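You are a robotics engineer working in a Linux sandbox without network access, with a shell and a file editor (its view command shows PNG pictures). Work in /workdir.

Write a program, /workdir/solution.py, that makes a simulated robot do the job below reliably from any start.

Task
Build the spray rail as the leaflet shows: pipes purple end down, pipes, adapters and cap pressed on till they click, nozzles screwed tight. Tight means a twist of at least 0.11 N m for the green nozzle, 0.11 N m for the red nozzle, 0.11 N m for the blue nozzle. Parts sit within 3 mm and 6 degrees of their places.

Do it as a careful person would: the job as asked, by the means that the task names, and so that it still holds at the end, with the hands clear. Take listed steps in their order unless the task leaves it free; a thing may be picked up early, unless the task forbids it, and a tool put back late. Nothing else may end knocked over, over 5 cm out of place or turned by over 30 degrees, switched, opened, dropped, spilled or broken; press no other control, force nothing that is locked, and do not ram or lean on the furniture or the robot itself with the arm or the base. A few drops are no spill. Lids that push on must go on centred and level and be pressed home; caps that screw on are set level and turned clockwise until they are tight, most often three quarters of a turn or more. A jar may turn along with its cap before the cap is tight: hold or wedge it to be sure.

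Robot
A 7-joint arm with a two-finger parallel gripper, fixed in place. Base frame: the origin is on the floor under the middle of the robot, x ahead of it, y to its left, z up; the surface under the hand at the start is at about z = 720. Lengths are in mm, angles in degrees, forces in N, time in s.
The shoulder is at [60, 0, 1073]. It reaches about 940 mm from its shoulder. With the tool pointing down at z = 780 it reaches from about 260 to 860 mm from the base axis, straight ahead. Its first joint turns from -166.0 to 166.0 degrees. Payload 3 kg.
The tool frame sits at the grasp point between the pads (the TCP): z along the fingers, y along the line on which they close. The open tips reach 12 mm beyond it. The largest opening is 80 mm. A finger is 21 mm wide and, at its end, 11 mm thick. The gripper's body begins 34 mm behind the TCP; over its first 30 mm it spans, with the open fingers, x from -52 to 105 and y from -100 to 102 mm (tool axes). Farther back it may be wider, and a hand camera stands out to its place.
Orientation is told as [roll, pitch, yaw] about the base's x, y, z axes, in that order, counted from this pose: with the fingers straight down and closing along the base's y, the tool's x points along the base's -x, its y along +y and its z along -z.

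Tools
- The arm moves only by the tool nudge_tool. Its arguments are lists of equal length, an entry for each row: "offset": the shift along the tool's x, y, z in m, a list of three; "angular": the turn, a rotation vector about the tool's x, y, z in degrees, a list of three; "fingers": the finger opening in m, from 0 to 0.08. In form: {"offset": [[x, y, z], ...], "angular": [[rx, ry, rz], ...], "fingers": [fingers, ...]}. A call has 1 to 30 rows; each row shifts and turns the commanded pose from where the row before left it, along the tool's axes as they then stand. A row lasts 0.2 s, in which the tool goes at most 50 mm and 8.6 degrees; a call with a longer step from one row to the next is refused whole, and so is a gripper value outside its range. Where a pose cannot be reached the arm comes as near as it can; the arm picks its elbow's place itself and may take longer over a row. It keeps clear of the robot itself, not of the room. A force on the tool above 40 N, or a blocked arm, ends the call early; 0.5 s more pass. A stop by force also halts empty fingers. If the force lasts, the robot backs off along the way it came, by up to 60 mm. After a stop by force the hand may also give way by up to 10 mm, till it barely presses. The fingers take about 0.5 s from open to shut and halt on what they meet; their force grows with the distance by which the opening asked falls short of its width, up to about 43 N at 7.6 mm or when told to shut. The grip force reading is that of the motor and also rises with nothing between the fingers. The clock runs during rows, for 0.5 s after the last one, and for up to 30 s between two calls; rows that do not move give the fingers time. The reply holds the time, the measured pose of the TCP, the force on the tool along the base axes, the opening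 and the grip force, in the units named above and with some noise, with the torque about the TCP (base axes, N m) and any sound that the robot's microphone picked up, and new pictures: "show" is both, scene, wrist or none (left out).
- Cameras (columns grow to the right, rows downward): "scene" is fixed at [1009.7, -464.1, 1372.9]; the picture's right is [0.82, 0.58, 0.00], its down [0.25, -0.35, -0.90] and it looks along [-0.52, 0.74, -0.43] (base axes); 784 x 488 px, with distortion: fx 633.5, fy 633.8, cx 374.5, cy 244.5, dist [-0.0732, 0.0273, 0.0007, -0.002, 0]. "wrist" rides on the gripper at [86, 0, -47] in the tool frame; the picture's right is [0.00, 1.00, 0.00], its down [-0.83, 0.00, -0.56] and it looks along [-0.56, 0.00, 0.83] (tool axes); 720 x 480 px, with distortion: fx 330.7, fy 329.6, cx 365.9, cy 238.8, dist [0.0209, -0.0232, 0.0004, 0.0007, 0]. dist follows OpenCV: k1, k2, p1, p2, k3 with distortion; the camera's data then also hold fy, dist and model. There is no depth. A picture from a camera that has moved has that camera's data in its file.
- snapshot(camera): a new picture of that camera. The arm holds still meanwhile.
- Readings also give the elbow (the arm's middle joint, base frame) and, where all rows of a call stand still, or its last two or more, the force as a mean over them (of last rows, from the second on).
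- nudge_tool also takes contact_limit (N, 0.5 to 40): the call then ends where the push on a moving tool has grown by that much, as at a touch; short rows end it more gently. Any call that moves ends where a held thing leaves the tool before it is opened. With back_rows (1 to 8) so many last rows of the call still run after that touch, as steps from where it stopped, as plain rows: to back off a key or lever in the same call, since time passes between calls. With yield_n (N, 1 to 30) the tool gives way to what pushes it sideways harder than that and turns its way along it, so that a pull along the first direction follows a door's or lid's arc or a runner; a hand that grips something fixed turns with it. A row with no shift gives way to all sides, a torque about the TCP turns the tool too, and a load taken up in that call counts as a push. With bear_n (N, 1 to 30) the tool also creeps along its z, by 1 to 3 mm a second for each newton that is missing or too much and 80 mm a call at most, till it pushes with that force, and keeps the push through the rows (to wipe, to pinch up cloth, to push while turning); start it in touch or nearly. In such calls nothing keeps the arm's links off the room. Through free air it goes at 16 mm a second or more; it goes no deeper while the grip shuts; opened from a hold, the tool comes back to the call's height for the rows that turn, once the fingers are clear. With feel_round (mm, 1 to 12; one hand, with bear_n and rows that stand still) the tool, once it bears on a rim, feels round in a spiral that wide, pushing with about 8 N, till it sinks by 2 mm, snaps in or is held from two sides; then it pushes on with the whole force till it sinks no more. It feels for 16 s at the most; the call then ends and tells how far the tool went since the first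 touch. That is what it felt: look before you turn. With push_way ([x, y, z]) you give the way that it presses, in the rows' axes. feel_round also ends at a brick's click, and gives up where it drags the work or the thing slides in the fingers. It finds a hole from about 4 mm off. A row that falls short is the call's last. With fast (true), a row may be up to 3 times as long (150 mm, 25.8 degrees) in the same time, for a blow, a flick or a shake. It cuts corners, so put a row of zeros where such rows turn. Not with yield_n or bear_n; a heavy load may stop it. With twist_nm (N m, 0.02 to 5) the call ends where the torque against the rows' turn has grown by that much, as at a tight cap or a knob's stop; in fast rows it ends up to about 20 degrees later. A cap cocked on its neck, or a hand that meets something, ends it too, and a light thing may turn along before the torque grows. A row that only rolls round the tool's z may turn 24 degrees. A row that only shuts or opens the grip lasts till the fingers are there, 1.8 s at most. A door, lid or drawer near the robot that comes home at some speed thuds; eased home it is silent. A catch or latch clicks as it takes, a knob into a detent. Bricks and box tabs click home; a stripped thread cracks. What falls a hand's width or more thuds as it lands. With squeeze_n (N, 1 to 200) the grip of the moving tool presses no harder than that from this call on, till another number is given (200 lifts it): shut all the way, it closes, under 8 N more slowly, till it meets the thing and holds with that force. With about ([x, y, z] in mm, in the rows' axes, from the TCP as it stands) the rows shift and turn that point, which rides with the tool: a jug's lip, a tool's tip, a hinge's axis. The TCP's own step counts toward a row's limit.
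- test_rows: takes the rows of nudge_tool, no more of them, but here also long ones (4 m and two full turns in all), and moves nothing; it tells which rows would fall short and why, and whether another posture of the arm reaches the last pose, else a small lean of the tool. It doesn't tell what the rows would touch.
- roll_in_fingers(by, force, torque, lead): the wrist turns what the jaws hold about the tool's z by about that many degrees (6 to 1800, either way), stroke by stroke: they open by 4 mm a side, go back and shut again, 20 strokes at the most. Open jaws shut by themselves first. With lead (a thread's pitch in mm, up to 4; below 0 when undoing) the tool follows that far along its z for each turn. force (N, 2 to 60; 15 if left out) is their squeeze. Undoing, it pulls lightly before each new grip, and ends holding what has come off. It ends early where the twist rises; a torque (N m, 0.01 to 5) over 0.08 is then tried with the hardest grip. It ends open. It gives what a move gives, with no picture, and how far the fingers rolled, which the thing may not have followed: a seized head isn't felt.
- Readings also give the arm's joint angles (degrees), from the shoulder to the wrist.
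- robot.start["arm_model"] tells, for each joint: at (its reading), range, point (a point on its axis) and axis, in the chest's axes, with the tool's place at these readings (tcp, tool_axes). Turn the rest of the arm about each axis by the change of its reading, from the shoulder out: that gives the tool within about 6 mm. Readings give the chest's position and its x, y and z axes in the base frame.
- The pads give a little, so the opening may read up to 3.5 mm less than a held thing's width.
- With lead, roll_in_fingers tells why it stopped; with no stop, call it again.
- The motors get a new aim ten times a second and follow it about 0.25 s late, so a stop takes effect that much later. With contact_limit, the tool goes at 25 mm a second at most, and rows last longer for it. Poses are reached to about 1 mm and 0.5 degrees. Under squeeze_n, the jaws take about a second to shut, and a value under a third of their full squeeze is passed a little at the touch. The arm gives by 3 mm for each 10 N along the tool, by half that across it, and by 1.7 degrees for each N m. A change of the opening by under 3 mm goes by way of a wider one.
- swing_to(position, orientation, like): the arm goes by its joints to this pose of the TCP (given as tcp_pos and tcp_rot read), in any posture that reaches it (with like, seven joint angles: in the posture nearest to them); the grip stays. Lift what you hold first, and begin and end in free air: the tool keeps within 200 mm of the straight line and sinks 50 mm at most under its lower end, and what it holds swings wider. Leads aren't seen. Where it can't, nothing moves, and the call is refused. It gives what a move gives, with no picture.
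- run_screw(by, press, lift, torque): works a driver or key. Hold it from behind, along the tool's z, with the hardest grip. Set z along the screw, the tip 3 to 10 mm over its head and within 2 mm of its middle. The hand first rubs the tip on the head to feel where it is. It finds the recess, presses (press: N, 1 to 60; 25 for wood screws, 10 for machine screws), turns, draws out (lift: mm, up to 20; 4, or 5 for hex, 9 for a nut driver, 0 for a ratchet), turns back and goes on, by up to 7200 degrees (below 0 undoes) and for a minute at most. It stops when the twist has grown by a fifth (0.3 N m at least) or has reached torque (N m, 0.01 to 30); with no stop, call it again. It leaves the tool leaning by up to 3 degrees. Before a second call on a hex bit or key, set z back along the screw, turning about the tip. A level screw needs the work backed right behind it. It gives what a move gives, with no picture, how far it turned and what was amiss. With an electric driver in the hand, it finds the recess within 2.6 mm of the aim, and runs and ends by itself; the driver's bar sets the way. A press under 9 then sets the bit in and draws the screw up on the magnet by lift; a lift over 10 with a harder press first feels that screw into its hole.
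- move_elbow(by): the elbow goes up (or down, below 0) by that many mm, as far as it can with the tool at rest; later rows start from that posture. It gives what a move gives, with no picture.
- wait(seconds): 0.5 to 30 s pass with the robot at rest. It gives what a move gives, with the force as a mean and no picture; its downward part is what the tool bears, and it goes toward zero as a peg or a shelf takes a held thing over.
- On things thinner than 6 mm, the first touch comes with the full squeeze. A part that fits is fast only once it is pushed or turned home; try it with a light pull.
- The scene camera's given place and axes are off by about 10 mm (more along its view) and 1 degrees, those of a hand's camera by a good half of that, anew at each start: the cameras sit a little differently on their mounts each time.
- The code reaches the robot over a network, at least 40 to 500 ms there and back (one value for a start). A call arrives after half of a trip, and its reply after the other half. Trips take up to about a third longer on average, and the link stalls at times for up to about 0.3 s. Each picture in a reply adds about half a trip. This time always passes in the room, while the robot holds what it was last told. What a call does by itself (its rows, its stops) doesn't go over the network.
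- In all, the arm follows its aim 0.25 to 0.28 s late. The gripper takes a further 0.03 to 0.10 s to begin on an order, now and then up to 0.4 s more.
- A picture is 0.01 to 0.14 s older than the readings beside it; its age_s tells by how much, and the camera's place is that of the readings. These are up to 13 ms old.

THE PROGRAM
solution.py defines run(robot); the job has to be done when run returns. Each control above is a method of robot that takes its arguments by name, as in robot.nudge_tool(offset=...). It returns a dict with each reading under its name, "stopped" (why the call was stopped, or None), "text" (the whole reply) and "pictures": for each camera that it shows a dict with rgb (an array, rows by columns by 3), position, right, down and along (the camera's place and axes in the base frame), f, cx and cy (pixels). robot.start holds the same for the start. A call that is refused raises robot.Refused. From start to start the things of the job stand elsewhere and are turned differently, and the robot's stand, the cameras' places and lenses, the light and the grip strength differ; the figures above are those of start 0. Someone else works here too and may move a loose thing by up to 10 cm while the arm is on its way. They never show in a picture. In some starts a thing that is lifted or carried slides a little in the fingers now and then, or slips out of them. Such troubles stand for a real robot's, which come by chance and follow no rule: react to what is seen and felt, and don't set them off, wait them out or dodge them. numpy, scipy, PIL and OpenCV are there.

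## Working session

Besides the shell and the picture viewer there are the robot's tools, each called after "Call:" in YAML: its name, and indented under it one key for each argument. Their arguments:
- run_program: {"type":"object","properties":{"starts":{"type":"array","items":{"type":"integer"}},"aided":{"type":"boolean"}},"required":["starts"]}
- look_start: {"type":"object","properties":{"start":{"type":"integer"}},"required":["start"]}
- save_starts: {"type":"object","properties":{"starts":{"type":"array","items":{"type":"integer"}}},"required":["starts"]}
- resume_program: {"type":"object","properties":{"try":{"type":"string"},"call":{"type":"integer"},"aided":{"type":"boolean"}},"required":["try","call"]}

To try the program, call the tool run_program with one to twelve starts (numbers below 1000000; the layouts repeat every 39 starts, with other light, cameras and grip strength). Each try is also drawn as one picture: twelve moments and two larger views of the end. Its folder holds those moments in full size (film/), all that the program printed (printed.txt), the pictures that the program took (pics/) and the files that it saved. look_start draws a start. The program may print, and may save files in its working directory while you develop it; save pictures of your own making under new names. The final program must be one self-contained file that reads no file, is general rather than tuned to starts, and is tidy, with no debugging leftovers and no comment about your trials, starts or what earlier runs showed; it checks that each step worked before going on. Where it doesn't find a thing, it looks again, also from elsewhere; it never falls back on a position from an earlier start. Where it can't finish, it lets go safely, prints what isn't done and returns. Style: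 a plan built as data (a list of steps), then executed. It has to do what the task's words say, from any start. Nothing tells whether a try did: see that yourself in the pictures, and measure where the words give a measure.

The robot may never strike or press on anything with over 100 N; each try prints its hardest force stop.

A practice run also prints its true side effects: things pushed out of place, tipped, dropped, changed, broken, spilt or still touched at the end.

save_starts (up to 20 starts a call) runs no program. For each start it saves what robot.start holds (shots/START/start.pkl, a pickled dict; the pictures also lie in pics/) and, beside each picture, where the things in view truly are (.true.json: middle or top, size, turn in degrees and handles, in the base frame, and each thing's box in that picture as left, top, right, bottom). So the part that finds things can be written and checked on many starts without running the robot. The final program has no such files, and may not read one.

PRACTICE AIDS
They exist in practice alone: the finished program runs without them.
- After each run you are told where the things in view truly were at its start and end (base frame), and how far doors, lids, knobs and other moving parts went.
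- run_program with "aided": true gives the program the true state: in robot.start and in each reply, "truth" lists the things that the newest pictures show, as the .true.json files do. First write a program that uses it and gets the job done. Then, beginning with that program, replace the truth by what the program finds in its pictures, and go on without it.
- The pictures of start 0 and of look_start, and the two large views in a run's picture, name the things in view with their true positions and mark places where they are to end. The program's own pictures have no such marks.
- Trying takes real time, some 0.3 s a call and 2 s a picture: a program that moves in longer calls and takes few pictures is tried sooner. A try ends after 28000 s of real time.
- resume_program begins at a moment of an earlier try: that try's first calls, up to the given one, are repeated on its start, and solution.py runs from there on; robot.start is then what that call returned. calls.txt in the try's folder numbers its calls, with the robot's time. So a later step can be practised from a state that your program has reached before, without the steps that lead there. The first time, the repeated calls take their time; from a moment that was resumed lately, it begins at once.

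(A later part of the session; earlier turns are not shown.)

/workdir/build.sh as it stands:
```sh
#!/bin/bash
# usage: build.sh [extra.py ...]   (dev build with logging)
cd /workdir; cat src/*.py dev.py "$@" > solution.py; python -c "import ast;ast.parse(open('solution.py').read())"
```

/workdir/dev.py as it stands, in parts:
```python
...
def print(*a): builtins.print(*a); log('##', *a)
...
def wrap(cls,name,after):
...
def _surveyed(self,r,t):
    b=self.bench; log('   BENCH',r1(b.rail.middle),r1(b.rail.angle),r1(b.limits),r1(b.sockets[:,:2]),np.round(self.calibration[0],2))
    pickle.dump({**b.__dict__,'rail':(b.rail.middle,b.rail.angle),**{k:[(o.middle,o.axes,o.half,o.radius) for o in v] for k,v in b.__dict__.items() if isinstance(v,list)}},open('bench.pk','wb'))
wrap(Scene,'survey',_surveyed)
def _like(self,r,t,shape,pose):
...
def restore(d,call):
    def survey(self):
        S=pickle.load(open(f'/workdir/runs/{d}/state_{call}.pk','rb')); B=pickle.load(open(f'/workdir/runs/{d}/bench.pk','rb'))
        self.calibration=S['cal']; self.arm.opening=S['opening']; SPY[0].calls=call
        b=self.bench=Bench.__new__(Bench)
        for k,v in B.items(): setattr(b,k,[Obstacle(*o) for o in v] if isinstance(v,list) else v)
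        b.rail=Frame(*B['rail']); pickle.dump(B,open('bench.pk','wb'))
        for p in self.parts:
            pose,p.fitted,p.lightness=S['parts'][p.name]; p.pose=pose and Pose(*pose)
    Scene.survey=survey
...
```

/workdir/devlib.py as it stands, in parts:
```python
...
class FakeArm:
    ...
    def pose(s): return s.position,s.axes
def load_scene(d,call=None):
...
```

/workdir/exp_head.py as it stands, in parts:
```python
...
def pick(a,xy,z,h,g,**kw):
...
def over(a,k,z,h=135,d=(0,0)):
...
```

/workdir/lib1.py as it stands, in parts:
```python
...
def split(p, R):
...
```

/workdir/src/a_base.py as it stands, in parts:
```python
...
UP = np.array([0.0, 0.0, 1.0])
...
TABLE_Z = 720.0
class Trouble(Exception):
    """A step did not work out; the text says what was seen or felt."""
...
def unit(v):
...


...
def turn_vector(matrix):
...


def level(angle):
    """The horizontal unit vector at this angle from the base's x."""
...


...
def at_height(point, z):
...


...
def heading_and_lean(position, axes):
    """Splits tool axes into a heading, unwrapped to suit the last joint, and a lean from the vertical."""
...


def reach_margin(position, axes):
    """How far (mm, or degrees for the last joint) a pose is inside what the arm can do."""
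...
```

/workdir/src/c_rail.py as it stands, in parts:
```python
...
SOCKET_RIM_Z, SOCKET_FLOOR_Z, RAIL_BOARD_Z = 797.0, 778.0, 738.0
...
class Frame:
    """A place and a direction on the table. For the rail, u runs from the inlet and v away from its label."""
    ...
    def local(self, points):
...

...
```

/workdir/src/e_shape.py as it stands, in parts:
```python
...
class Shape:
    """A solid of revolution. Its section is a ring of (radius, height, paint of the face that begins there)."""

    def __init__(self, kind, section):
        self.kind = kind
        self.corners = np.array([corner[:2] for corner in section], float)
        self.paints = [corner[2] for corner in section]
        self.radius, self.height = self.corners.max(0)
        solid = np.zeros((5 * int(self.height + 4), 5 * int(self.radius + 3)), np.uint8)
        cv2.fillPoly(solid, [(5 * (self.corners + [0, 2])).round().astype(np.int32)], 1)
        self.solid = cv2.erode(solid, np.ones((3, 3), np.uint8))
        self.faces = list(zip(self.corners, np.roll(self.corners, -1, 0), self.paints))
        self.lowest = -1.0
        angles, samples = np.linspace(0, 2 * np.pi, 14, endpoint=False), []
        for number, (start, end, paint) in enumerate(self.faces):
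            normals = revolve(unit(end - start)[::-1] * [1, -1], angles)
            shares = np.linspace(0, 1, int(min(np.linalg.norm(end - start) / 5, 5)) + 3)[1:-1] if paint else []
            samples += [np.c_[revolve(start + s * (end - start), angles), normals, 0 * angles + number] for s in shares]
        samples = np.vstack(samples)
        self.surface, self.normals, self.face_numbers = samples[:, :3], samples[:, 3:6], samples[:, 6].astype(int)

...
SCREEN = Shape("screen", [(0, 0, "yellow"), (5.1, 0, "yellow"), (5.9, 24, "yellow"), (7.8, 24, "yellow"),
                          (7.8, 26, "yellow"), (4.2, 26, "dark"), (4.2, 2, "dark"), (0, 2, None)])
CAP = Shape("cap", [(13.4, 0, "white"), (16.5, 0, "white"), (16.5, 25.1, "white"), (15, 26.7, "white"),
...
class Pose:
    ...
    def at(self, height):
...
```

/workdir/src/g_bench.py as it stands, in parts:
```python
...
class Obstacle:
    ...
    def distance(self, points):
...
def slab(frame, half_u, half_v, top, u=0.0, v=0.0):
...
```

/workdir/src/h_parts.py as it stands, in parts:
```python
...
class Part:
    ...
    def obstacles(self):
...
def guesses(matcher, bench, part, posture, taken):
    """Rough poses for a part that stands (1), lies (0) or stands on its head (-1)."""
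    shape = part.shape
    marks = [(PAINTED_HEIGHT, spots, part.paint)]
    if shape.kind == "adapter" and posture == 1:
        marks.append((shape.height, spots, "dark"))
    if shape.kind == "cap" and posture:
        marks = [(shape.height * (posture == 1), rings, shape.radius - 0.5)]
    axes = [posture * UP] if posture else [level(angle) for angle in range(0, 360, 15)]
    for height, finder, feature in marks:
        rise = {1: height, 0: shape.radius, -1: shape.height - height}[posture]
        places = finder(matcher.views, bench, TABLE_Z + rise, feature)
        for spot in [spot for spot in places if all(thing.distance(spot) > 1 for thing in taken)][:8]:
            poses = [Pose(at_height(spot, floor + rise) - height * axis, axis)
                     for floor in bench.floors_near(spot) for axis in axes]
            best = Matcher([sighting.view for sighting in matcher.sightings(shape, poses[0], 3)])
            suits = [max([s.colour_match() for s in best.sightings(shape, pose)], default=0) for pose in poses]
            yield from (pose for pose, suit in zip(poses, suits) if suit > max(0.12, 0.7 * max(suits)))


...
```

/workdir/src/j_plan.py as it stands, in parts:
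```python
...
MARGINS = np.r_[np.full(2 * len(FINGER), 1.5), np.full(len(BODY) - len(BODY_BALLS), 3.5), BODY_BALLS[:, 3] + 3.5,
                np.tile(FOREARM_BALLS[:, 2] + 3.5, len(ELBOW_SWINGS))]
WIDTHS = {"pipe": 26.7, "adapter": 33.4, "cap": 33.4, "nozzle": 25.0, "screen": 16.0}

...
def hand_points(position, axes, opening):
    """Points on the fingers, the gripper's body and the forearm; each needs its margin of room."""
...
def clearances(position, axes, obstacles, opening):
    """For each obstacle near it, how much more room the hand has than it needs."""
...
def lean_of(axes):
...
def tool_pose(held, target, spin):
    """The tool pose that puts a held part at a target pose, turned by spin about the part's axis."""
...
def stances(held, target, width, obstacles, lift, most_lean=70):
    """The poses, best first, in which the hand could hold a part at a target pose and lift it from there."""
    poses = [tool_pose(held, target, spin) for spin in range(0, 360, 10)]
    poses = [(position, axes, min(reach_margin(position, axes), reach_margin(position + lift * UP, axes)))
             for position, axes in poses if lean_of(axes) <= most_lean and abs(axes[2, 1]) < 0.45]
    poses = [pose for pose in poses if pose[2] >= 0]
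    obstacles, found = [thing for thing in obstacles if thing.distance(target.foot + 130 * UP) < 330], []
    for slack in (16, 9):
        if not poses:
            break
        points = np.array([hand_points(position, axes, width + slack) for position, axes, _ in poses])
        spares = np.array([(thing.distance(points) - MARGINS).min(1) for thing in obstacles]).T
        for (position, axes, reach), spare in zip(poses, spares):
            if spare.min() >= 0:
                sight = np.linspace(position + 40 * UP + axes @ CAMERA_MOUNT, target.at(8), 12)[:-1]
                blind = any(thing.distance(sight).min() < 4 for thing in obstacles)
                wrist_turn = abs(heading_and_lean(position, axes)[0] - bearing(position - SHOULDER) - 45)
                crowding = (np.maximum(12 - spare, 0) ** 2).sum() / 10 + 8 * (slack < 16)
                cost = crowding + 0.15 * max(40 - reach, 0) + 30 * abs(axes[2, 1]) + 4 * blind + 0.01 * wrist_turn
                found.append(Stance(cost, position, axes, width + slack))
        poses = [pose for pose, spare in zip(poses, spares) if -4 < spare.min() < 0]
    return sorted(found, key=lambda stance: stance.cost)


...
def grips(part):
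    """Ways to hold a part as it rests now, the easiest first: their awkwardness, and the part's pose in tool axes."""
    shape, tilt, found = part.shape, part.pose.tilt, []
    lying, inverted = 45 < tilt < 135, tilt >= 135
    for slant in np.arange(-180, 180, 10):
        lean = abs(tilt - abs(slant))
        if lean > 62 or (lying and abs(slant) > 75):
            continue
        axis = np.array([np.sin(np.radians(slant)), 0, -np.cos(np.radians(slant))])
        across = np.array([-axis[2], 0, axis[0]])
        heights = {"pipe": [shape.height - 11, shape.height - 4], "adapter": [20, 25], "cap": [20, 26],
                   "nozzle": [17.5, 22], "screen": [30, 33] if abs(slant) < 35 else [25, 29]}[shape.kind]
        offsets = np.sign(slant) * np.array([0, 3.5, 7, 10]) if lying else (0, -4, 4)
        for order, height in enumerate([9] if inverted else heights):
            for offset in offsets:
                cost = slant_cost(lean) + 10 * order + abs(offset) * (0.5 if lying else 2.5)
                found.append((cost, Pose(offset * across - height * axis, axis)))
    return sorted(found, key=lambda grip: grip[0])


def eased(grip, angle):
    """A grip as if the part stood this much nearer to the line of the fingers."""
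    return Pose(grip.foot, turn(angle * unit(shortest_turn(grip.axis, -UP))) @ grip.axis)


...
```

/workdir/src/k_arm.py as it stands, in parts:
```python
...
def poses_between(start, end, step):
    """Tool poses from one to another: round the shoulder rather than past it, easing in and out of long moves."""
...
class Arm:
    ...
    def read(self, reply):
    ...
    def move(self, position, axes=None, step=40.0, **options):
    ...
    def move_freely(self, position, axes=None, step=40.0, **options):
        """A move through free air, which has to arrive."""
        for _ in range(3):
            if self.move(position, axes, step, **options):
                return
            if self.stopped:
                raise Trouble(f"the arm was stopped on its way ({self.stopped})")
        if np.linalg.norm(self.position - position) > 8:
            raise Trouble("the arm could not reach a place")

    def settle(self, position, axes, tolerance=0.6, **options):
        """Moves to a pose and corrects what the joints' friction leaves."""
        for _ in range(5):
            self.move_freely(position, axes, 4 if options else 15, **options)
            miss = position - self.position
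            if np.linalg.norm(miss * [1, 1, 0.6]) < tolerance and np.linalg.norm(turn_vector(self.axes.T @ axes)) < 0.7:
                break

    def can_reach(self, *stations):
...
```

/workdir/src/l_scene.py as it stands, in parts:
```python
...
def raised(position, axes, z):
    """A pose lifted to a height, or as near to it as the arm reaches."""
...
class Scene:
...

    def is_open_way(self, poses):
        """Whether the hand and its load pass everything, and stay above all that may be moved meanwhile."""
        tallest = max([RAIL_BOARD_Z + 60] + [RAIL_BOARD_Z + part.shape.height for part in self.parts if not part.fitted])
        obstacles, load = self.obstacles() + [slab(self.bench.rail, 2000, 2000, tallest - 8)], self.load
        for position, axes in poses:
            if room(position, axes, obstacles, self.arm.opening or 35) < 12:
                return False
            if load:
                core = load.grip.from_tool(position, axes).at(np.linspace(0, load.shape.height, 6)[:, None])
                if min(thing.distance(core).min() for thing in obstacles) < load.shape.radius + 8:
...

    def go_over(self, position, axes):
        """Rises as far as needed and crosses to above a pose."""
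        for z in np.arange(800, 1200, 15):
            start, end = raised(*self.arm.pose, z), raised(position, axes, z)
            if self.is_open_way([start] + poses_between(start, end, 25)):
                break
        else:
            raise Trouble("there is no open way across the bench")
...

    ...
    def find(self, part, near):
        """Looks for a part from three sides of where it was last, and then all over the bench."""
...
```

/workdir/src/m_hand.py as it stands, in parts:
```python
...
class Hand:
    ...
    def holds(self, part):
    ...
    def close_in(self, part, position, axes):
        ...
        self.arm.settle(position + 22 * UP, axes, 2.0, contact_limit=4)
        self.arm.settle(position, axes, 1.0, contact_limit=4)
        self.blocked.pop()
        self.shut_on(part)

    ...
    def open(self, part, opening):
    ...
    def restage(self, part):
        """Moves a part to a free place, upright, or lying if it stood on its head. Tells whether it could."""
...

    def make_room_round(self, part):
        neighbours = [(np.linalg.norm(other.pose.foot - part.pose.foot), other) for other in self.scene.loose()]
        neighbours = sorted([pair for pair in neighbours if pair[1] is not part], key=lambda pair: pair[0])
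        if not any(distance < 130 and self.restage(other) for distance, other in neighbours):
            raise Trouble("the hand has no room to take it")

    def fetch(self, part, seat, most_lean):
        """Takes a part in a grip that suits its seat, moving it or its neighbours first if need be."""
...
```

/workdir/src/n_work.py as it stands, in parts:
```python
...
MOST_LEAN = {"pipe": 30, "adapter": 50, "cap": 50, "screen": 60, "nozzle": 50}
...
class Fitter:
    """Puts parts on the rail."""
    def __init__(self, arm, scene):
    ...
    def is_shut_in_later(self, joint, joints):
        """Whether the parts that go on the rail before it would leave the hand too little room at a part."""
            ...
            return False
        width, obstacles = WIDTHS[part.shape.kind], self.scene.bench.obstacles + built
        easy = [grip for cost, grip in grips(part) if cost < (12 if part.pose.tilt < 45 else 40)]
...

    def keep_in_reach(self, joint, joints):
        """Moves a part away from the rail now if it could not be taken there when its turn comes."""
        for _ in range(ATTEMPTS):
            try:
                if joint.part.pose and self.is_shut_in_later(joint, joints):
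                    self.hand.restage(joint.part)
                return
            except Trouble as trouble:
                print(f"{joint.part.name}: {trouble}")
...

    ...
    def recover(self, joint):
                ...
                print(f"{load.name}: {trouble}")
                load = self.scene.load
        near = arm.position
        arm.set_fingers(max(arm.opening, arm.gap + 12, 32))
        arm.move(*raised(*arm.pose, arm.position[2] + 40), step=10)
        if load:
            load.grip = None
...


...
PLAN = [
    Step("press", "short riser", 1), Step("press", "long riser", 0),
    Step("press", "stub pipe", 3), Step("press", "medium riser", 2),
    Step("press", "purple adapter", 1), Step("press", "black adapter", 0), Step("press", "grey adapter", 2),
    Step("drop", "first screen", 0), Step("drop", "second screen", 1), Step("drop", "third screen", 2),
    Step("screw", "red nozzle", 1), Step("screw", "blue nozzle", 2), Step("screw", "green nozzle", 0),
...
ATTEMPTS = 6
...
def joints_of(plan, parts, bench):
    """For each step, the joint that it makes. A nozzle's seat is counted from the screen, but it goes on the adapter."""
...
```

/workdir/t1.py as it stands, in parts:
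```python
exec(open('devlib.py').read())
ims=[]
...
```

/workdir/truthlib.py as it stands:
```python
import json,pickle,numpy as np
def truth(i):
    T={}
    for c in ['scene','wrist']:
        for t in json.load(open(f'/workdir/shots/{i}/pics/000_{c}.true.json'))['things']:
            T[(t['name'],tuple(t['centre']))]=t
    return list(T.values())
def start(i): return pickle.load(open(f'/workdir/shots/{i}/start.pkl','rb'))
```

View /workdir/runs/025_start5/film.png

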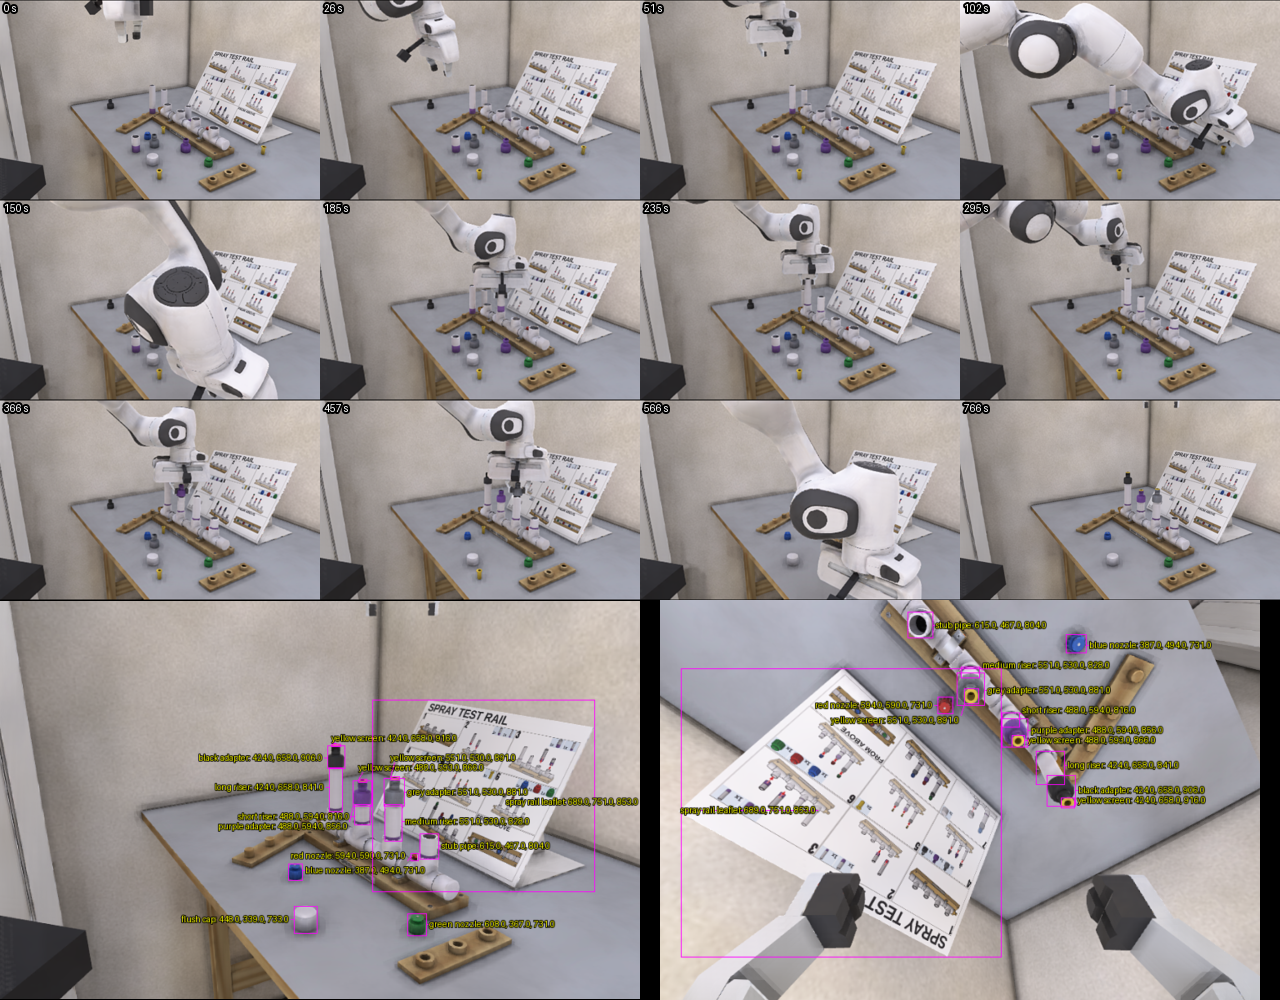

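```bash
cd /workdir && cat src/g_bench.py | head -140; cat > t.py <<'E'
from devlib import *
sc,parts=load_scene('025_start5'); p=parts['red nozzle']; b=sc.bench
print({k:len(v) for k,v in b.__dict__.items() if isinstance(v,list)})
print([(n,np.round(b.rail.local(q.pose.foot))) for n,q in parts.items()])
def name(o):
    for k,v in b.__dict__.items():
        if isinstance(v,list) and k not in('obstacles',) and any(np.allclose(o.middle,x.middle) and np.allclose(o.half,x.half) for x in v): return k+str(np.round(b.rail.local(o.middle)))
    return 'part'+str(np.round(b.rail.local(o.middle)))
obs=sc.obstacles(p); res=[]
for c,g in grips(p):
    for spin in range(0,360,10):
        pos,ax=tool_pose(g,p.pose,spin)
        r=min(reach_margin(pos,ax),reach_margin(pos+130*UP,ax))
        if r>-12 and abs(ax[2,1])<.45:
            cl=clearances(pos,ax,obs,34); k=cl.argmin(); pts=hand_points(pos,ax,34); i=(obs[k].distance(pts)-MARGINS).argmin()
            res.append((min(cl.min(),r),cl.min(),r,c,lean_of(ax),heading_and_lean(pos,ax)[0],g.foot.round(),name(obs[k]),((pts[i]-pos)@ax).round()))
for r in sorted(res,key=lambda r:-r[0])[:8]: print(np.round(r[:6]),*r[6:])
E
python t.py
```

```text
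# ---------------------------------------------------------------- what stands fixed on the bench

LEAFLET_WIDTH, LEAFLET_TOP_Z, LEAFLET_SLANT = 420.0, 985.0, 27.0


def measure_rail(views, rough):
    """The rail's frame from its four sockets, which may lie one place to either side of the rough frame's."""
    matcher, rims, scores = Matcher(views), [], []
    for u in np.arange(-225, 226, 90):
        pose = matcher.fit(SOCKET, Pose(rough.point(u, 0, SOCKET_RIM_Z - SOCKET.height), UP), level_freedoms(16))
        rims.append(pose.foot)
        scores.append(matcher.likeness(SOCKET, pose))
    first = np.argmax([min(scores[i:i + 4]) for i in range(3)])
    rims = np.array(rims[first:first + 4])
    rail = Frame(rims.mean(0), bearing(np.array(SOCKET_OFFSETS) @ rims))
    if min(scores[first:first + 4]) < 0.15 or np.abs(rail.point(SOCKET_OFFSETS, 0) - rims)[:, :2].max() > 2.5:
        raise Trouble("the rail's four sockets are not in view")
    return rail


def tableness(colours):
    red, green, blue = np.moveaxis(colours, -1, 0)
    return (np.hypot(red - green, blue - green) < 0.055) & (green > -0.5) | (green > 0.4)


def socket_places(views, rail):
    """The middles of the sockets' floors, counted from the brass inlet."""
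    brass = [seen_as(views, rail.point(side * np.arange(178, 200, 3), 0, 765), woodiness).mean() for side in (-1, 1)]
    return rail.point(SOCKET_OFFSETS if brass[0] > brass[1] else SOCKET_OFFSETS[::-1], 0, SOCKET_FLOOR_Z)


@dataclass
class Obstacle:
    """A box of these half sizes whose x-y section is grown by a radius; so also a cylinder along its z."""
    middle: np.ndarray
    axes: np.ndarray
    half: tuple
    radius: float = 0.0

    @property
    def top(self):
        return self.middle[2] + np.abs(self.axes[2]) @ self.half + self.radius * np.hypot(*self.axes[2, :2])

    def distance(self, points):
        beyond = np.abs((points - self.middle) @ self.axes) - self.half
        x, y, z = beyond[..., 0], beyond[..., 1], beyond[..., 2]
        side = np.hypot(np.maximum(x, 0), np.maximum(y, 0)) + np.minimum(np.maximum(x, y), 0) - self.radius
        return np.hypot(np.maximum(side, 0), np.maximum(z, 0)) + np.minimum(np.maximum(side, z), 0)


def slab(frame, half_u, half_v, top, u=0.0, v=0.0):
    return Obstacle(frame.point(u, v, top - 500), frame.axes, (half_u, half_v, 500))


def cylinder(pose, radius, height):
    return Obstacle(pose.at(height / 2), turn(shortest_turn(UP, pose.axis + 1e-6)), (0, 0, height / 2), radius)


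def best_run(values):
    """The first and last index of the stretch with the greatest sum."""
    sums = np.r_[0, np.cumsum(values)]
    last = np.argmax(sums - np.minimum.accumulate(sums))
    return np.array([np.argmin(sums[:last + 1]), last])


def find_leaflet(points, rail):
    """The slanted sheet behind the rail, from the points that were seen above the table."""
    u, v = rail.local(points)
    points = points[(points[:, 2] > TABLE_Z + 15) & (v > 70) & (v < 400) & (np.abs(u) < 400)]
    best = []
    for yaw in np.arange(-25, 25.1, 0.5):
        axes = turn((rail.angle + yaw) * UP) @ turn([-LEAFLET_SLANT, 0, 0])
        depth = points @ axes[:, 1]
        close = np.abs(depth - depth[:, None]) < 3
        if len(points) and close.sum(1).max() > len(best):
            best, best_axes = points[close[close.sum(1).argmax()]], axes
    if len(best) < 15:
        raise Trouble("the leaflet is not in view")
    across = np.sort(best @ best_axes[:, 0])[[0, -1]]
    middle = best_axes @ [across.mean(), np.median(best @ best_axes[:, 1]) + 60, best.mean(0) @ best_axes[:, 2]]
    middle = middle + best_axes[:, 2] * (LEAFLET_TOP_Z - 60 * np.sin(np.radians(LEAFLET_SLANT)) - middle[2]) / best_axes[2, 2]
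    half_width = max(LEAFLET_WIDTH - np.ptp(across) / 2, np.ptp(across) / 2)
    return Obstacle(middle - 200 * best_axes[:, 2], best_axes, (half_width, 60, 200))


def find_boards(views, rail, limits):
    """The loose wooden boards: their flat tops, and the rows of pegs or cups on them."""
    step = 2.0
    grid = rail.grid(*limits, step, TABLE_Z + 9)
    u, v = rail.local(grid)
    wood = (seen_as(views, grid, woodiness) > 0.5) & ((np.abs(u) > 198) | (np.abs(v) > 60))
    wood = cv2.morphologyEx(wood.astype(np.uint8), cv2.MORPH_CLOSE, np.ones((3, 3)))
    count, labels = cv2.connectedComponents(cv2.morphologyEx(wood, cv2.MORPH_OPEN, np.ones((4, 4))))
    flats, rows = [], []
    for label in range(1, count):
        middle, sides, angle = cv2.minAreaRect(grid[labels == label][:, :2].astype(np.float32))
        if max(sides) > 110 and min(sides) < 80:
            frame = Frame(at_height(middle, 0), angle + 90 * (sides[1] > sides[0]))
            half, top, peg_top = (max(sides) / 2 + 2, 730, 747) if max(sides) > 185 else (max(sides) / 2 + 2, 728, 738)
            flats.append(slab(frame, half, min(sides) / 2 + 1, top))
            rows.append(slab(frame, half - 16, 11, peg_top))
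    return flats, rows


class Bench:
    """The rail, the table's extent and everything on it that is no part of the job."""

    def __init__(self, views, rough_rail, points):
        self.rail = rail = measure_rail(views, rough_rail)
        self.sockets = socket_places(views, rail)
        table = seen_as(views, rail.grid((-800, 800), (-480, 600), 4, TABLE_Z), tableness) - 0.5
        first, last = best_run(table[50:140].mean(0))
        self.limits = (4.0 * np.array([first, last]) - 800, 4.0 * best_run(table[:, first:last].mean(1)) - 480)
        (left, right), (_, back) = self.limits
        flats, pegs = find_boards(views, rail, self.limits)
        self.flats = flats + [slab(rail, 190, 42, RAIL_BOARD_Z)]
        self.walls = [slab(rail, 200, 900, 1400, u=left - 200), slab(rail, 200, 900, 1400, u=right + 300),
                      slab(rail, 900, 200, 1400, v=back + 200), find_leaflet(points, rail)]
        downstream = unit(self.sockets[3] - self.sockets[0])
        self.manifold = [cylinder(Pose(at_height(self.sockets[0] - 72 * downstream, 761), downstream), 19, 388)]
        self.manifold += [cylinder(Pose(floor, UP), 17, SOCKET_RIM_Z - SOCKET_FLOOR_Z) for floor in self.sockets]
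        self.rail_body = self.manifold + self.flats[-1:]
        clamps = [slab(rail, 10, 34, 744, u=u) for u in (-90, 90)]
        table_top = slab(rail, 2000, 2000, TABLE_Z)
        self.obstacles = self.flats + pegs + self.walls + self.manifold + clamps + [table_top]

    def floors_near(self, point):
        """The heights that a thing seen near this point may rest on."""
        distances = [flat.distance(at_height(point, TABLE_Z - 100)) for flat in self.flats]
        tops = [flat.top for flat, distance in zip(self.flats, distances) if distance < 10]
        return tops + [TABLE_Z] * bool(min(distances) > -8)


{'flats': 3, 'walls': 4, 'manifold': 5, 'rail_body': 6, 'obstacles': 17}
[('long riser', array([-237.,  -12.])), ('medium riser', array([-259.,   62.])), ('short riser', array([-80.,  62.])), ('stub pipe', array([  15., -218.])), ('purple adapter', array([ 96., -80.])), ('black adapter', array([-425., -135.])), ('grey adapter', array([  16., -150.])), ('flush cap', array([ 107., -209.])), ('red nozzle', array([33., 72.])), ('green nozzle', array([200., -76.])), ('blue nozzle', array([ -46., -142.])), ('first screen', array([-53., -72.])), ('second screen', array([ 183., -232.])), ('third screen', array([ 400., -223.]))]
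[-8. -8. 11. 24. 10. 30.] [ 8.  0. 21.] part[-80.  62.] [ -0.  56. -78.]
[ -8.  -8.  11.  14.  10. 230.] [-7. -0. 17.] manifold[45. -0.] [-55.   5. -59.]
[ -8.  -8.  12.  24.  10. 230.] [-8. -0. 21.] manifold[45. -0.] [-55.   5. -59.]
[ -8.  -8.  11.  24.  10. 210.] [-8. -0. 21.] manifold[45. -0.] [  0.  56. -78.]
[ -9.  -9.   3.  24.  10. 240.] [-8. -0. 21.] manifold[-45.   0.] [  0. -54. -84.]
[-10. -10.  11.  14.  10. 220.] [-7. -0. 17.] manifold[45. -0.] [-55.  16. -59.]
[-10. -10.  12.  24.  10. 220.] [-8. -0. 21.] manifold[45. -0.] [-55.  16. -59.]
[-10. -10.  10.  14.  10. 210.] [-7. -0. 17.] manifold[45. -0.] [  0.  56. -78.]
```

```bash
cd /workdir; grep -B12 -A3 "## red nozzle" runs/025_start10/log.txt | grep -v snap | sed -E 's/move_freely<//; s/the force on the tool changed.*//' | cut -c1-200;  grep -A60 "## red nozzle" runs/025_start10/log.txt | grep -m2 "PLAN\|GRIP" | cut -c1-200
```

```text
== STEP red nozzle call 345 real 14:54:39
   PLAN red nozzle cpu 5.4 cost 20.4 grip [0.0, 0.0, 22.0] slant 0 easing 0 pick h130 lean 0 open 41 place h100 lean 0 open 41
c352 t579.1 go_over<take [650.7, 390.4, 851.9] [-0.1, -0.1, 130.2] F [-0.6, 0.3, 0.2] Mz 0.01 gap 32.5 J [15, 46, 23, 87, -21, 51, -85] 
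c353 t580.3 picture<look<check [651.9, 390.1, 851.8] [-0.1, -0.1, 129.8] F [0.5, 0.0, -0.3] Mz 0.02 gap 32.5 J [15, 46, 23, 87, -21, 51, -85] 
   CHECK True noz 0.45 noz 0.49
c355 t582.7 take<fetch [651.5, 390.8, 796.5] [-0.1, -0.1, 129.8] F [-0.4, -0.7, -0.6] Mz 0.0 gap 41.3 J [16, 51, 21, 86, -22, 47, -84] 
c356 t583.9 picture<look<check [651.5, 390.7, 796.5] [-0.1, -0.1, 129.8] F [1.2, 0.3, 0.0] Mz 0.04 gap 41.3 J [16, 51, 21, 86, -22, 47, -84] 
   CHECK True noz 0.45
c358 t587.0 settle<close_in [651.6, 390.5, 763.1] [0.0, -0.2, 130.3] F [0.4, 0.5, 0.7] Mz 0.02 gap 41.3 J [17, 55, 20, 84, -23, 45, -84] 
c359 t589.3 settle<close_in [651.8, 391.9, 742.8] [0.1, 0.1, 129.9] F [-0.8, 0.0, 0.5] Mz -0.01 gap 41.3 J [18, 58, 19, 82, -24, 44, -84] ["stopped in row 6: 
## red nozzle: the arm was stopped on its way (stopped in row 6: 
c360 t590.4 set_fingers<recover<execute [653.1, 391.0, 743.0] [0.1, 0.1, 129.9] F [0.0, -0.3, 0.7] Mz -0.04 gap 53.6 J [18, 58, 19, 82, -24, 44, -84] 
c361 t592.1 recover<execute<execute [652.5, 390.6, 782.2] [0.1, 0.1, 129.9] F [1.0, -0.6, 0.5] Mz -0.02 gap 53.6 J [17, 53, 20, 85, -23, 46, -84] 
   PLAN red nozzle cpu 4.7 cost 24.3 grip [0.0, 0.0, 22.0] slant 0 easing 0 pick h110 lean 0 open 41 place h100 lean 0 open 41
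   PLAN red nozzle cpu 4.7 cost 24.3 grip [0.0, 0.0, 22.0] slant 0 easing 0 pick h110 lean 0 open 41 place h100 lean 0 open 41
   GRIP red nozzle [0.3, -0.0, 21.9] [0.3, 0.0, -100.0] TRUE [652.0, 391.0, 731.0] tilt 0 err [-0.7, -0.7, 0.7]
```

```bash
cd /workdir && awk '/== STEP long/{p=1} /== STEP stub/{exit} p' runs/025_start28/log.txt | grep -v "snap\|CHECK True\|raise_elbow\|picture" | sed -E 's/move_freely<//; s/ J \[[^]]*\]//; s/ F \[[^]]*\] Mz \S+//; s/the force on the tool changed.*//' | cut -c1-150 | sed -n '8,45p'
```

```text
   GRIP long riser [0.7, 0.0, 114.7] [-0.3, -0.0, -100.0] TRUE [308.0, 745.0, 792.0] tilt 0 err [-0.1, -1.3, 0.5]
c101 t203.2 lift<fetch<offer [307.9, 743.7, 870.7] [-0.2, -0.2, 120.1] gap 25.5 
## long riser: there is no open way across the bench
c102 t205.6 lift<recover<execute [308.3, 743.8, 895.9] [-0.2, -0.2, 120.1] gap 25.5 
## long riser: there is no open way across the bench
c104 t207.2 set_fingers<recover<execute [308.2, 743.9, 895.8] [-0.2, -0.2, 120.1] gap 37.4 
c105 t208.8 recover<execute<execute [308.8, 744.0, 936.4] [-0.2, -0.2, 120.1] gap 37.4 
c106 t213.5 go_over<go_to [256.9, 736.8, 974.2] [-0.1, 22.2, -8.2] gap 79.7 
c109 t219.8 go_over<go_to [311.9, 667.1, 972.7] [0.2, 22.0, 111.8] gap 79.7 
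c112 t226.1 go_over<go_to [339.3, 781.8, 973.6] [0.0, 22.1, -128.6] gap 79.7 
   SEARCH cpu 0 missing []
     > long riser 0.47 [307.3, 744.6, 792.5] tilt 0 light -0.54
   PLAN long riser cpu 0.4 cost 6.0 grip [0.0, 0.0, 114.0] slant 0 easing 0 pick h120 lean 0 open 43 place h110 lean 0 open 43
c118 t234.0 go_over<take [307.4, 744.9, 953.8] [0.0, 0.0, 119.9] gap 79.7 
c121 t237.0 take<fetch [307.1, 745.2, 899.4] [0.0, 0.0, 120.1] gap 42.4 
c124 t240.9 settle<close_in [308.3, 744.4, 866.4] [0.0, 0.0, 120.1] gap 42.4 
c125 t242.7 settle<close_in [307.8, 743.9, 844.3] [0.0, 0.0, 120.1] gap 42.4 
c126 t243.7 set_fingers<shut_on<close_in [307.7, 743.9, 843.9] [0.0, 0.0, 120.1] gap 25.5 
   GRIP long riser [-0.4, 0.0, 113.9] [0.0, 0.0, -100.0] TRUE [307.0, 745.0, 792.0] tilt 0 err [0.5, -0.7, 0.5]
c127 t245.5 lift<fetch<offer [307.5, 744.0, 869.2] [0.0, 0.0, 120.1] gap 25.5 
## long riser: there is no open way across the bench
c128 t247.8 lift<recover<execute [307.0, 744.2, 895.1] [0.0, 0.0, 120.1] gap 25.5 
## long riser: there is no open way across the bench
c130 t250.0 set_fingers<recover<execute [307.0, 744.2, 894.9] [0.0, 0.0, 120.1] gap 37.3 
c131 t251.6 recover<execute<execute [307.3, 744.1, 935.9] [0.0, -0.1, 120.1] gap 37.3 
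c132 t256.4 go_over<go_to [256.9, 737.0, 972.9] [0.1, 22.4, -8.6] gap 79.9 
c135 t262.7 go_over<go_to [311.4, 668.2, 974.0] [0.0, 22.3, 111.7] gap 79.9 
c138 t269.1 go_over<go_to [336.3, 781.7, 973.8] [0.1, 22.0, -128.3] gap 79.9 
   SEARCH cpu 0 missing []
     > long riser 0.48 [307.8, 744.5, 792.5] tilt 0 light -0.56
   PLAN long riser cpu 0.4 cost 6.0 grip [0.0, 0.0, 114.0] slant 0 easing 0 pick h120 lean 0 open 43 place h110 lean 0 open 43
c143 t275.9 go_over<take [308.7, 745.4, 953.5] [-0.2, -0.2, 120.2] gap 79.9 
c146 t278.9 take<fetch [307.6, 744.3, 899.9] [-0.2, -0.1, 119.7] gap 42.9 
c149 t283.0 settle<close_in [308.6, 744.5, 866.1] [-0.1, -0.1, 119.9] gap 42.9 
c150 t284.8 settle<close_in [308.1, 743.3, 843.4] [0.1, 0.2, 120.2] gap 42.9 
c151 t285.9 set_fingers<shut_on<close_in [308.1, 743.4, 843.5] [0.0, 0.2, 120.2] gap 25.1 
   GRIP long riser [-1.1, -0.0, 113.5] [0.3, -0.0, -100.0] TRUE [308.0, 745.0, 792.0] tilt 0 err [-0.2, -1.0, 0.5]
c152 t287.7 lift<fetch<offer [308.1, 743.3, 868.9] [0.1, 0.2, 120.2] gap 25.1 
```

```bash
cd /workdir && ./sl 025_start28 190 | awk '/STEP third/{p=1} /STEP blue/{exit} p' | head -20; ./sl 025_start3 190 | awk '/STEP second/{p=1} /STEP third/{exit} p';  grep -B14 "## second screen: the f" runs/025_start3/log.txt | sed -E 's/move_freely<//; s/ J \[[^]]*\]//' | cut -c1-170; ./sl 025_start0 190 | grep -c PLAN
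```

```text
== STEP third screen call 389 real 14:56:33
   PLAN third screen cpu 3.8 cost 97.1 grip [8.4, -0.0, 25.6] slant 40 easing 0 pick h-16 lean 50 open 32 place h90 lean 40 open 32
   GRIP third screen [8.6, -0.0, 25.4] [-64.8, 0.0, -76.2] TRUE [527.0, 129.0, 727.0] tilt 84 err [-0.3, 0.7, 0.8]
   HELD third screen [7.9, 0.0, 26.0] [-64.8, -0.0, -76.2] scr 0.40 scr 0.33 scr 0.41 scr 0.43 TRUE [479.0, 460.0, 956.0] tilt 6 err [-0.6, -0.5, -1.2]
   MATE [481.1, 459.1, 877.6] moved [0.3, 0.1] ada 0.37
   ABOVE third screen 0.9 scr 0.65 TRUE [481.0, 460.0, 891.0] tilt 0 err [0.1, -0.9, -0.4]
== STEP red nozzle call 419 real 14:57:13
   PLAN red nozzle cpu 0.4 cost 7.4 grip [0.0, 0.0, 17.5] slant 0 easing 0 pick h100 lean 0 open 41 place h100 lean 0 open 41
   SEARCH cpu 1 missing []
     > red nozzle 0.51 [724.0, 284.0, 731.7] tilt 0 light -1.00
   CHECK False noz 0.00
## red nozzle: something has been moved
   PLAN red nozzle cpu 0.4 cost 7.1 grip [0.0, 0.0, 17.5] slant 0 easing 0 pick h70 lean 0 open 41 place h100 lean 0 open 41
   GRIP red nozzle [0.6, -0.0, 16.8] [-0.3, 0.0, -100.0] TRUE [724.0, 284.0, 731.0] tilt 0 err [-0.4, -0.1, 0.7]
   HELD red nozzle [1.0, 0.0, 16.8] [-0.3, -0.0, -100.0] noz 0.32 noz 0.35 noz 0.37 noz 0.39 TRUE [417.0, 522.0, 930.0] tilt 0 err [0.2, -0.3, 0.1]
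   MATE [417.0, 523.2, 866.6] moved [0.0, 0.5] ada 0.31
   ABOVE red nozzle 3.8 noz 0.47 TRUE [417.0, 523.0, 883.0] tilt 1 err [-0.0, 0.2, -4.7]
   ABOVE red nozzle 0.3 noz 0.46 TRUE [417.0, 522.0, 879.0] tilt 2 err [-0.0, 1.2, -0.7]
== STEP second screen call 328 real 14:53:52
   PLAN second screen cpu 0.4 cost 8.0 grip [0.0, 0.0, 30.0] slant 0 easing 0 pick h80 lean 0 open 32 place h100 lean 0 open 32
## second screen: the fingers shut to 0 mm
   PLAN second screen cpu 0.2 cost 8.0 grip [0.0, 0.0, 30.0] slant 0 easing 0 pick h80 lean 0 open 32 place h100 lean 0 open 32
   SEARCH cpu 1 missing []
     > second screen 0.51 [490.1, 247.5, 733.0] tilt 0 light -0.77
   CHECK False noz 0.53 noz 0.43 scr 0.00 scr 0.55
## second screen: something has been moved
   PLAN second screen cpu 1.2 cost 8.0 grip [0.0, 0.0, 30.0] slant 0 easing 0 pick h70 lean 0 open 32 place h100 lean 0 open 32
   GRIP second screen [-0.6, -0.0, 31.1] [-0.2, 0.0, -100.0] TRUE [490.0, 247.0, 733.0] tilt 0 err [-0.3, 1.0, 0.0]
   HELD second screen [-1.4, 0.0, 31.1] [-0.2, 0.0, -100.0] scr 0.44 scr 0.41 scr 0.43 scr 0.47 TRUE [413.0, 590.0, 933.0] tilt 3 err [-0.5, 0.5, 0.0]
   MATE [416.4, 594.0, 852.6] moved [-0.3, -0.2] ada 0.48
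   ABOVE second screen 0.5 scr 0.54 TRUE [416.0, 594.0, 866.0] tilt 1 err [0.4, 0.0, -0.4]
== STEP second screen call 328 real 14:53:52
   PLAN second screen cpu 0.4 cost 8.0 grip [0.0, 0.0, 30.0] slant 0 easing 0 pick h80 lean 0 open 32 place h100 lean 0 open 32
c331 t525.2 go_over<take [508.3, 323.3, 860.5] [-0.4, -0.2, 80.0] F [0.6, 0.4, -0.5] Mz 0.0 gap 32.6 
c332 t526.4 picture<look<check [508.3, 323.6, 860.6] [-0.4, -0.1, 80.0] F [-0.5, -0.2, 0.4] Mz 0.01 gap 32.6 
   snap 52
   CHECK True noz 0.54 noz 0.43 scr 0.53 scr 0.55
c334 t528.6 take<fetch [513.6, 327.4, 805.1] [0.1, 0.1, 80.0] F [0.3, 0.3, 0.3] Mz -0.03 gap 32.6 
c335 t529.8 picture<look<check [513.5, 327.4, 805.2] [0.0, 0.1, 80.0] F [-0.5, -0.2, 0.2] Mz 0.02 gap 32.6 
   snap 53
   CHECK True noz 0.48 noz 0.41 scr 0.51 scr 0.55
c337 t532.8 settle<close_in [512.0, 323.9, 771.6] [0.1, 0.2, 80.0] F [-0.9, -0.3, 0.2] Mz 0.02 gap 32.6 
c338 t534.6 settle<close_in [511.5, 326.4, 750.2] [0.1, 0.1, 80.0] F [0.0, 0.4, -0.1] Mz -0.01 gap 32.6 
c339 t535.5 settle<close_in [510.5, 324.8, 750.3] [0.0, 0.1, 80.0] F [0.2, -0.1, -0.2] Mz 0.0 gap 32.6 
c340 t537.4 set_fingers<shut_on<close_in [510.4, 325.1, 750.3] [-0.2, -0.4, 80.1] F [-0.1, 0.6, 0.0] Mz 0.01 gap 0.0 
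## second screen: the fingers shut to 0 mm
19
```

```bash
cd /workdir && python - <<'E'
def sub(p,*pairs):
    s=open(p).read()
    for a,b in pairs:
        assert a in s,(p,a)
        s=s.replace(a,b)
    open(p,'w').write(s)
sub('src/l_scene.py',
('''    def is_open_way(self, poses):
        """Whether the hand and its load pass everything, and stay above all that may be moved meanwhile."""
        tallest = max([RAIL_BOARD_Z + 60] + [RAIL_BOARD_Z + part.shape.height for part in self.parts if not part.fitted])
        obstacles, load = self.obstacles() + [slab(self.bench.rail, 2000, 2000, tallest - 8)], self.load
''','''    def is_open_way(self, poses, floor):
        """Whether the hand and its load pass everything and stay above a height."""
        obstacles, load = self.obstacles() + [slab(self.bench.rail, 2000, 2000, floor)], self.load
'''),
('''        """Rises as far as needed and crosses to above a pose."""
        for z in np.arange(800, 1200, 15):
            start, end = raised(*self.arm.pose, z), raised(position, axes, z)
            if self.is_open_way([start] + poses_between(start, end, 25)):
                break
''','''        """Rises as far as needed and crosses to above a pose; if it can, higher than any loose part, wherever that is."""
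        tallest = max([60] + [part.shape.height for part in self.parts if not part.fitted and not part.grip])
        ways = [(z, RAIL_BOARD_Z + tallest - 8) for z in range(800, 1200, 15)]
        for z, floor in ways + [(z, TABLE_Z) for z in range(1050, 800, -25)]:
            start, end = raised(*self.arm.pose, z), raised(position, axes, z)
            if self.is_open_way([start] + poses_between(start, end, 25), floor):
                break
'''))
sub('src/e_shape.py',
('''    def __init__(self, kind, section):
        self.kind = kind
''','''    def __init__(self, kind, section, taper=0.0):
        self.kind, self.taper = kind, taper
'''),
('''its section is''','''its section is''') if 0 else ('(4.2, 2, "dark"), (0, 2, None)])','(4.2, 2, "dark"), (0, 2, None)], taper=0.11)'),
('''    """A solid of revolution. Its section is a ring of (radius, height, paint of the face that begins there)."""
''','''    """A solid of revolution. Its section is a ring of (radius, height, paint of the face that begins there).

    taper is the slope of its axis when it lies on its side.
    """
'''))
sub('src/h_parts.py',
("[level(angle) for angle in range(0, 360, 15)]","[unit(level(angle) + shape.taper * UP) for angle in range(0, 360, 15)]"),
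("rise = {1: height, 0: shape.radius, -1: shape.height - height}[posture]","rise = {1: height, 0: shape.radius - shape.taper * (shape.height - 2 - height), -1: shape.height - height}[posture]"))
sub('src/g_bench.py',
('''    """A box of these half sizes whose x-y section is grown by a radius; so also a cylinder along its z."""
''','''    """A box of these half sizes whose x-y section is grown by a radius; so also a cylinder along its z."""
'''),
('''    radius: float = 0.0

''','''    radius: float = 0.0
    firm: bool = False

'''),
('''        self.rail_body = self.manifold''','''        self.manifold = [replace(piece, firm=True) for piece in self.manifold]
        self.rail_body = self.manifold'''))
sub('src/j_plan.py',
('''        spares = np.array([(thing.distance(points) - MARGINS).min(1) for thing in obstacles]).T
        for (position, axes, reach), spare in zip(poses, spares):
            if spare.min() >= 0:
''','''        spares = np.array([(thing.distance(points) - MARGINS).min(1) for thing in obstacles]).T
        least = (spares + [FIRM_ALLOWANCE * thing.firm for thing in obstacles]).min(1)
        for (position, axes, reach), spare, tightest in zip(poses, spares, least):
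            if tightest >= 0:
'''),
("crowding = (np.maximum(12 - spare, 0) ** 2).sum() / 10 + 8 * (slack < 16)","crowding = (np.maximum(12 - spare, 0) ** 2).sum() / 10 + 8 * (slack < 16) + 30 * (spare.min() < 0)"),
("poses = [pose for pose, spare in zip(poses, spares) if -4 < spare.min() < 0]","poses = [pose for pose, tightest in zip(poses, least) if -4 < tightest < 0]"),
('WIDTHS = {','# If need be, the hand goes this much nearer to things that cannot be knocked over.\nFIRM_ALLOWANCE = 3.0\nWIDTHS = {'),
("for slant in np.arange(-180, 180, 10):","for slant in np.r_[-180:180:10, -15:16:10]:"))
sub('src/m_hand.py',
('''        self.arm.settle(position, axes, 1.0, contact_limit=4)
        self.blocked.pop()
''','''        self.arm.settle(position, axes, 1.0, contact_limit=4)
        self.blocked.pop()
'''),
('''        if not any(distance < 130 and self.restage(other) for distance, other in neighbours):
            raise Trouble("the hand has no room to take it")
''','''        if not any(distance < 160 and self.restage(other) for distance, other in neighbours):
            self.scene.find(part, part.pose.foot)
            raise Trouble("the hand has no room to take it")
'''),
('''    def make_room_round(self, part):
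''','''    def make_room_round(self, part):
        """Moves the nearest neighbour of a part away."""
'''))
sub('src/k_arm.py',
('''            if self.move(position, axes, step, **options):
                return
            if self.stopped:
''','''            if self.move(position, axes, step, **options) or (options and np.linalg.norm(self.position - position) < 2):
                return
            if self.stopped:
'''),
('''            if np.linalg.norm(miss * [1, 1, 0.6]) < tolerance and np.linalg.norm(turn_vector(self.axes.T @ axes)) < 0.7:
                break
''','''            exact = np.linalg.norm(miss * [1, 1, 0.6]) < tolerance and np.linalg.norm(turn_vector(self.axes.T @ axes)) < 0.7
            if exact or self.stopped:
                break
'''))
sub('src/n_work.py',
('''        for _ in range(ATTEMPTS):
            try:
                if joint.part.pose and self.is_shut_in_later(joint, joints):
                    self.hand.restage(joint.part)
                return
''','''        for _ in range(3):
            try:
                if not joint.part.pose or not self.is_shut_in_later(joint, joints) or self.hand.restage(joint.part):
                    return
                self.hand.make_room_round(joint.part)
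'''),
('''                load = self.scene.load
        near = arm.position
''','''                load = self.scene.load
        if load and hand.holds(load):
            arm.move(at_height(arm.position, TABLE_Z), step=5, contact_limit=3.5)
        near = arm.position
'''))
sub('dev.py',("(o.middle,o.axes,o.half,o.radius)","(o.middle,o.axes,o.half,o.radius,o.firm)"))
sub('devlib.py',("    b.rail=Frame(*B['rail'])\n","    b.rail=Frame(*B['rail'])\n    for o in b.manifold+b.obstacles: o.firm=o.radius in (17,19)\n"))
E
cat > dry.py <<'E'
# offline dry run of the planning, with parts teleported
from devlib import *
def dry(d):
    sc,parts=load_scene(d); F=Fitter(sc.arm,sc); H=F.hand; out=[]
    def take(part,grip,stance): part.pose=None; part.grip=grip
    def set_down(part,target,stance,easing): part.pose=target; part.grip=None; out.append('[moved %s]'%part.name)
    H.take=take; H.lift=lambda:None; H.set_down=set_down; sc.find=lambda *a:None; F.recover=lambda j:None
    joints=joints_of(PLAN,parts,sc.bench); t=time.time()
    for j in joints: F.keep_in_reach(j,joints)
    for j in joints:
        k=j.part.shape.kind
        try: H.fetch(j.part,Pose(j.seat.at({'screen':8,'nozzle':4.4}.get(k,0)),UP),MOST_LEAN[k])
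        except Trouble as e: out.append('FAIL %s %s'%(j.part.name,e))
        j.part.pose,j.part.grip,j.part.fitted=j.seat,None,True
    print(d,'%.0fs'%(time.time()-t),out)
for d in sys.argv[1:]: dry(d)
E
python dry.py 025_start5 025_start28 025_start10
```

```text
025_start5 61s ['[moved long riser]', '[moved medium riser]', '[moved short riser]', '[moved red nozzle]']
025_start28 33s []
025_start10 59s ['[moved long riser]', '[moved medium riser]']
```

```bash
cd /workdir && cat > sub.py <<'E'
def sub(p,*pairs):
    s=open(p).read()
    for a,b in pairs:
        assert a in s,(p,a)
        s=s.replace(a,b)
    open(p,'w').write(s)
def between(p,a,b,new):
    s=open(p).read(); i=s.index(a); j=s.index(b,i); open(p,'w').write(s[:i]+new+s[j:])
E
python - <<'E'
from sub import *
between('src/n_work.py','        width, obstacles = WIDTHS[part.shape.kind], self.scene.bench.obstacles + built','    def keep_in_reach','''        fixed = self.scene.bench.obstacles
        return awkwardness(part, fixed + built) >= min(awkwardness(part, fixed) + 25, 150)

''')
sub('src/j_plan.py',('def eased(','''def awkwardness(part, obstacles):
    """The cost of the easiest way to pick a part up."""
    least = np.inf
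    for cost, grip in grips(part):
        if cost < least:
            picks = stances(grip, part.pose, WIDTHS[part.shape.kind], obstacles, 130)
            least = min([least] + [cost + pick.cost for pick in picks])
    return least


def eased('''))
E
python dry.py 025_start5 025_start28 025_start10 025_start0 025_start3 025_start7 024_start1 024_start2 024_start4
```

```text
025_start5 69s ['[moved short riser]', '[moved red nozzle]']
025_start28 46s []
025_start10 49s ['[moved medium riser]']
025_start0 18s ['[moved long riser]']
025_start3 23s []
025_start7 16s []
024_start1 36s ['[moved flush cap]']
024_start2 42s ['[moved short riser]']
024_start4 22s []
```

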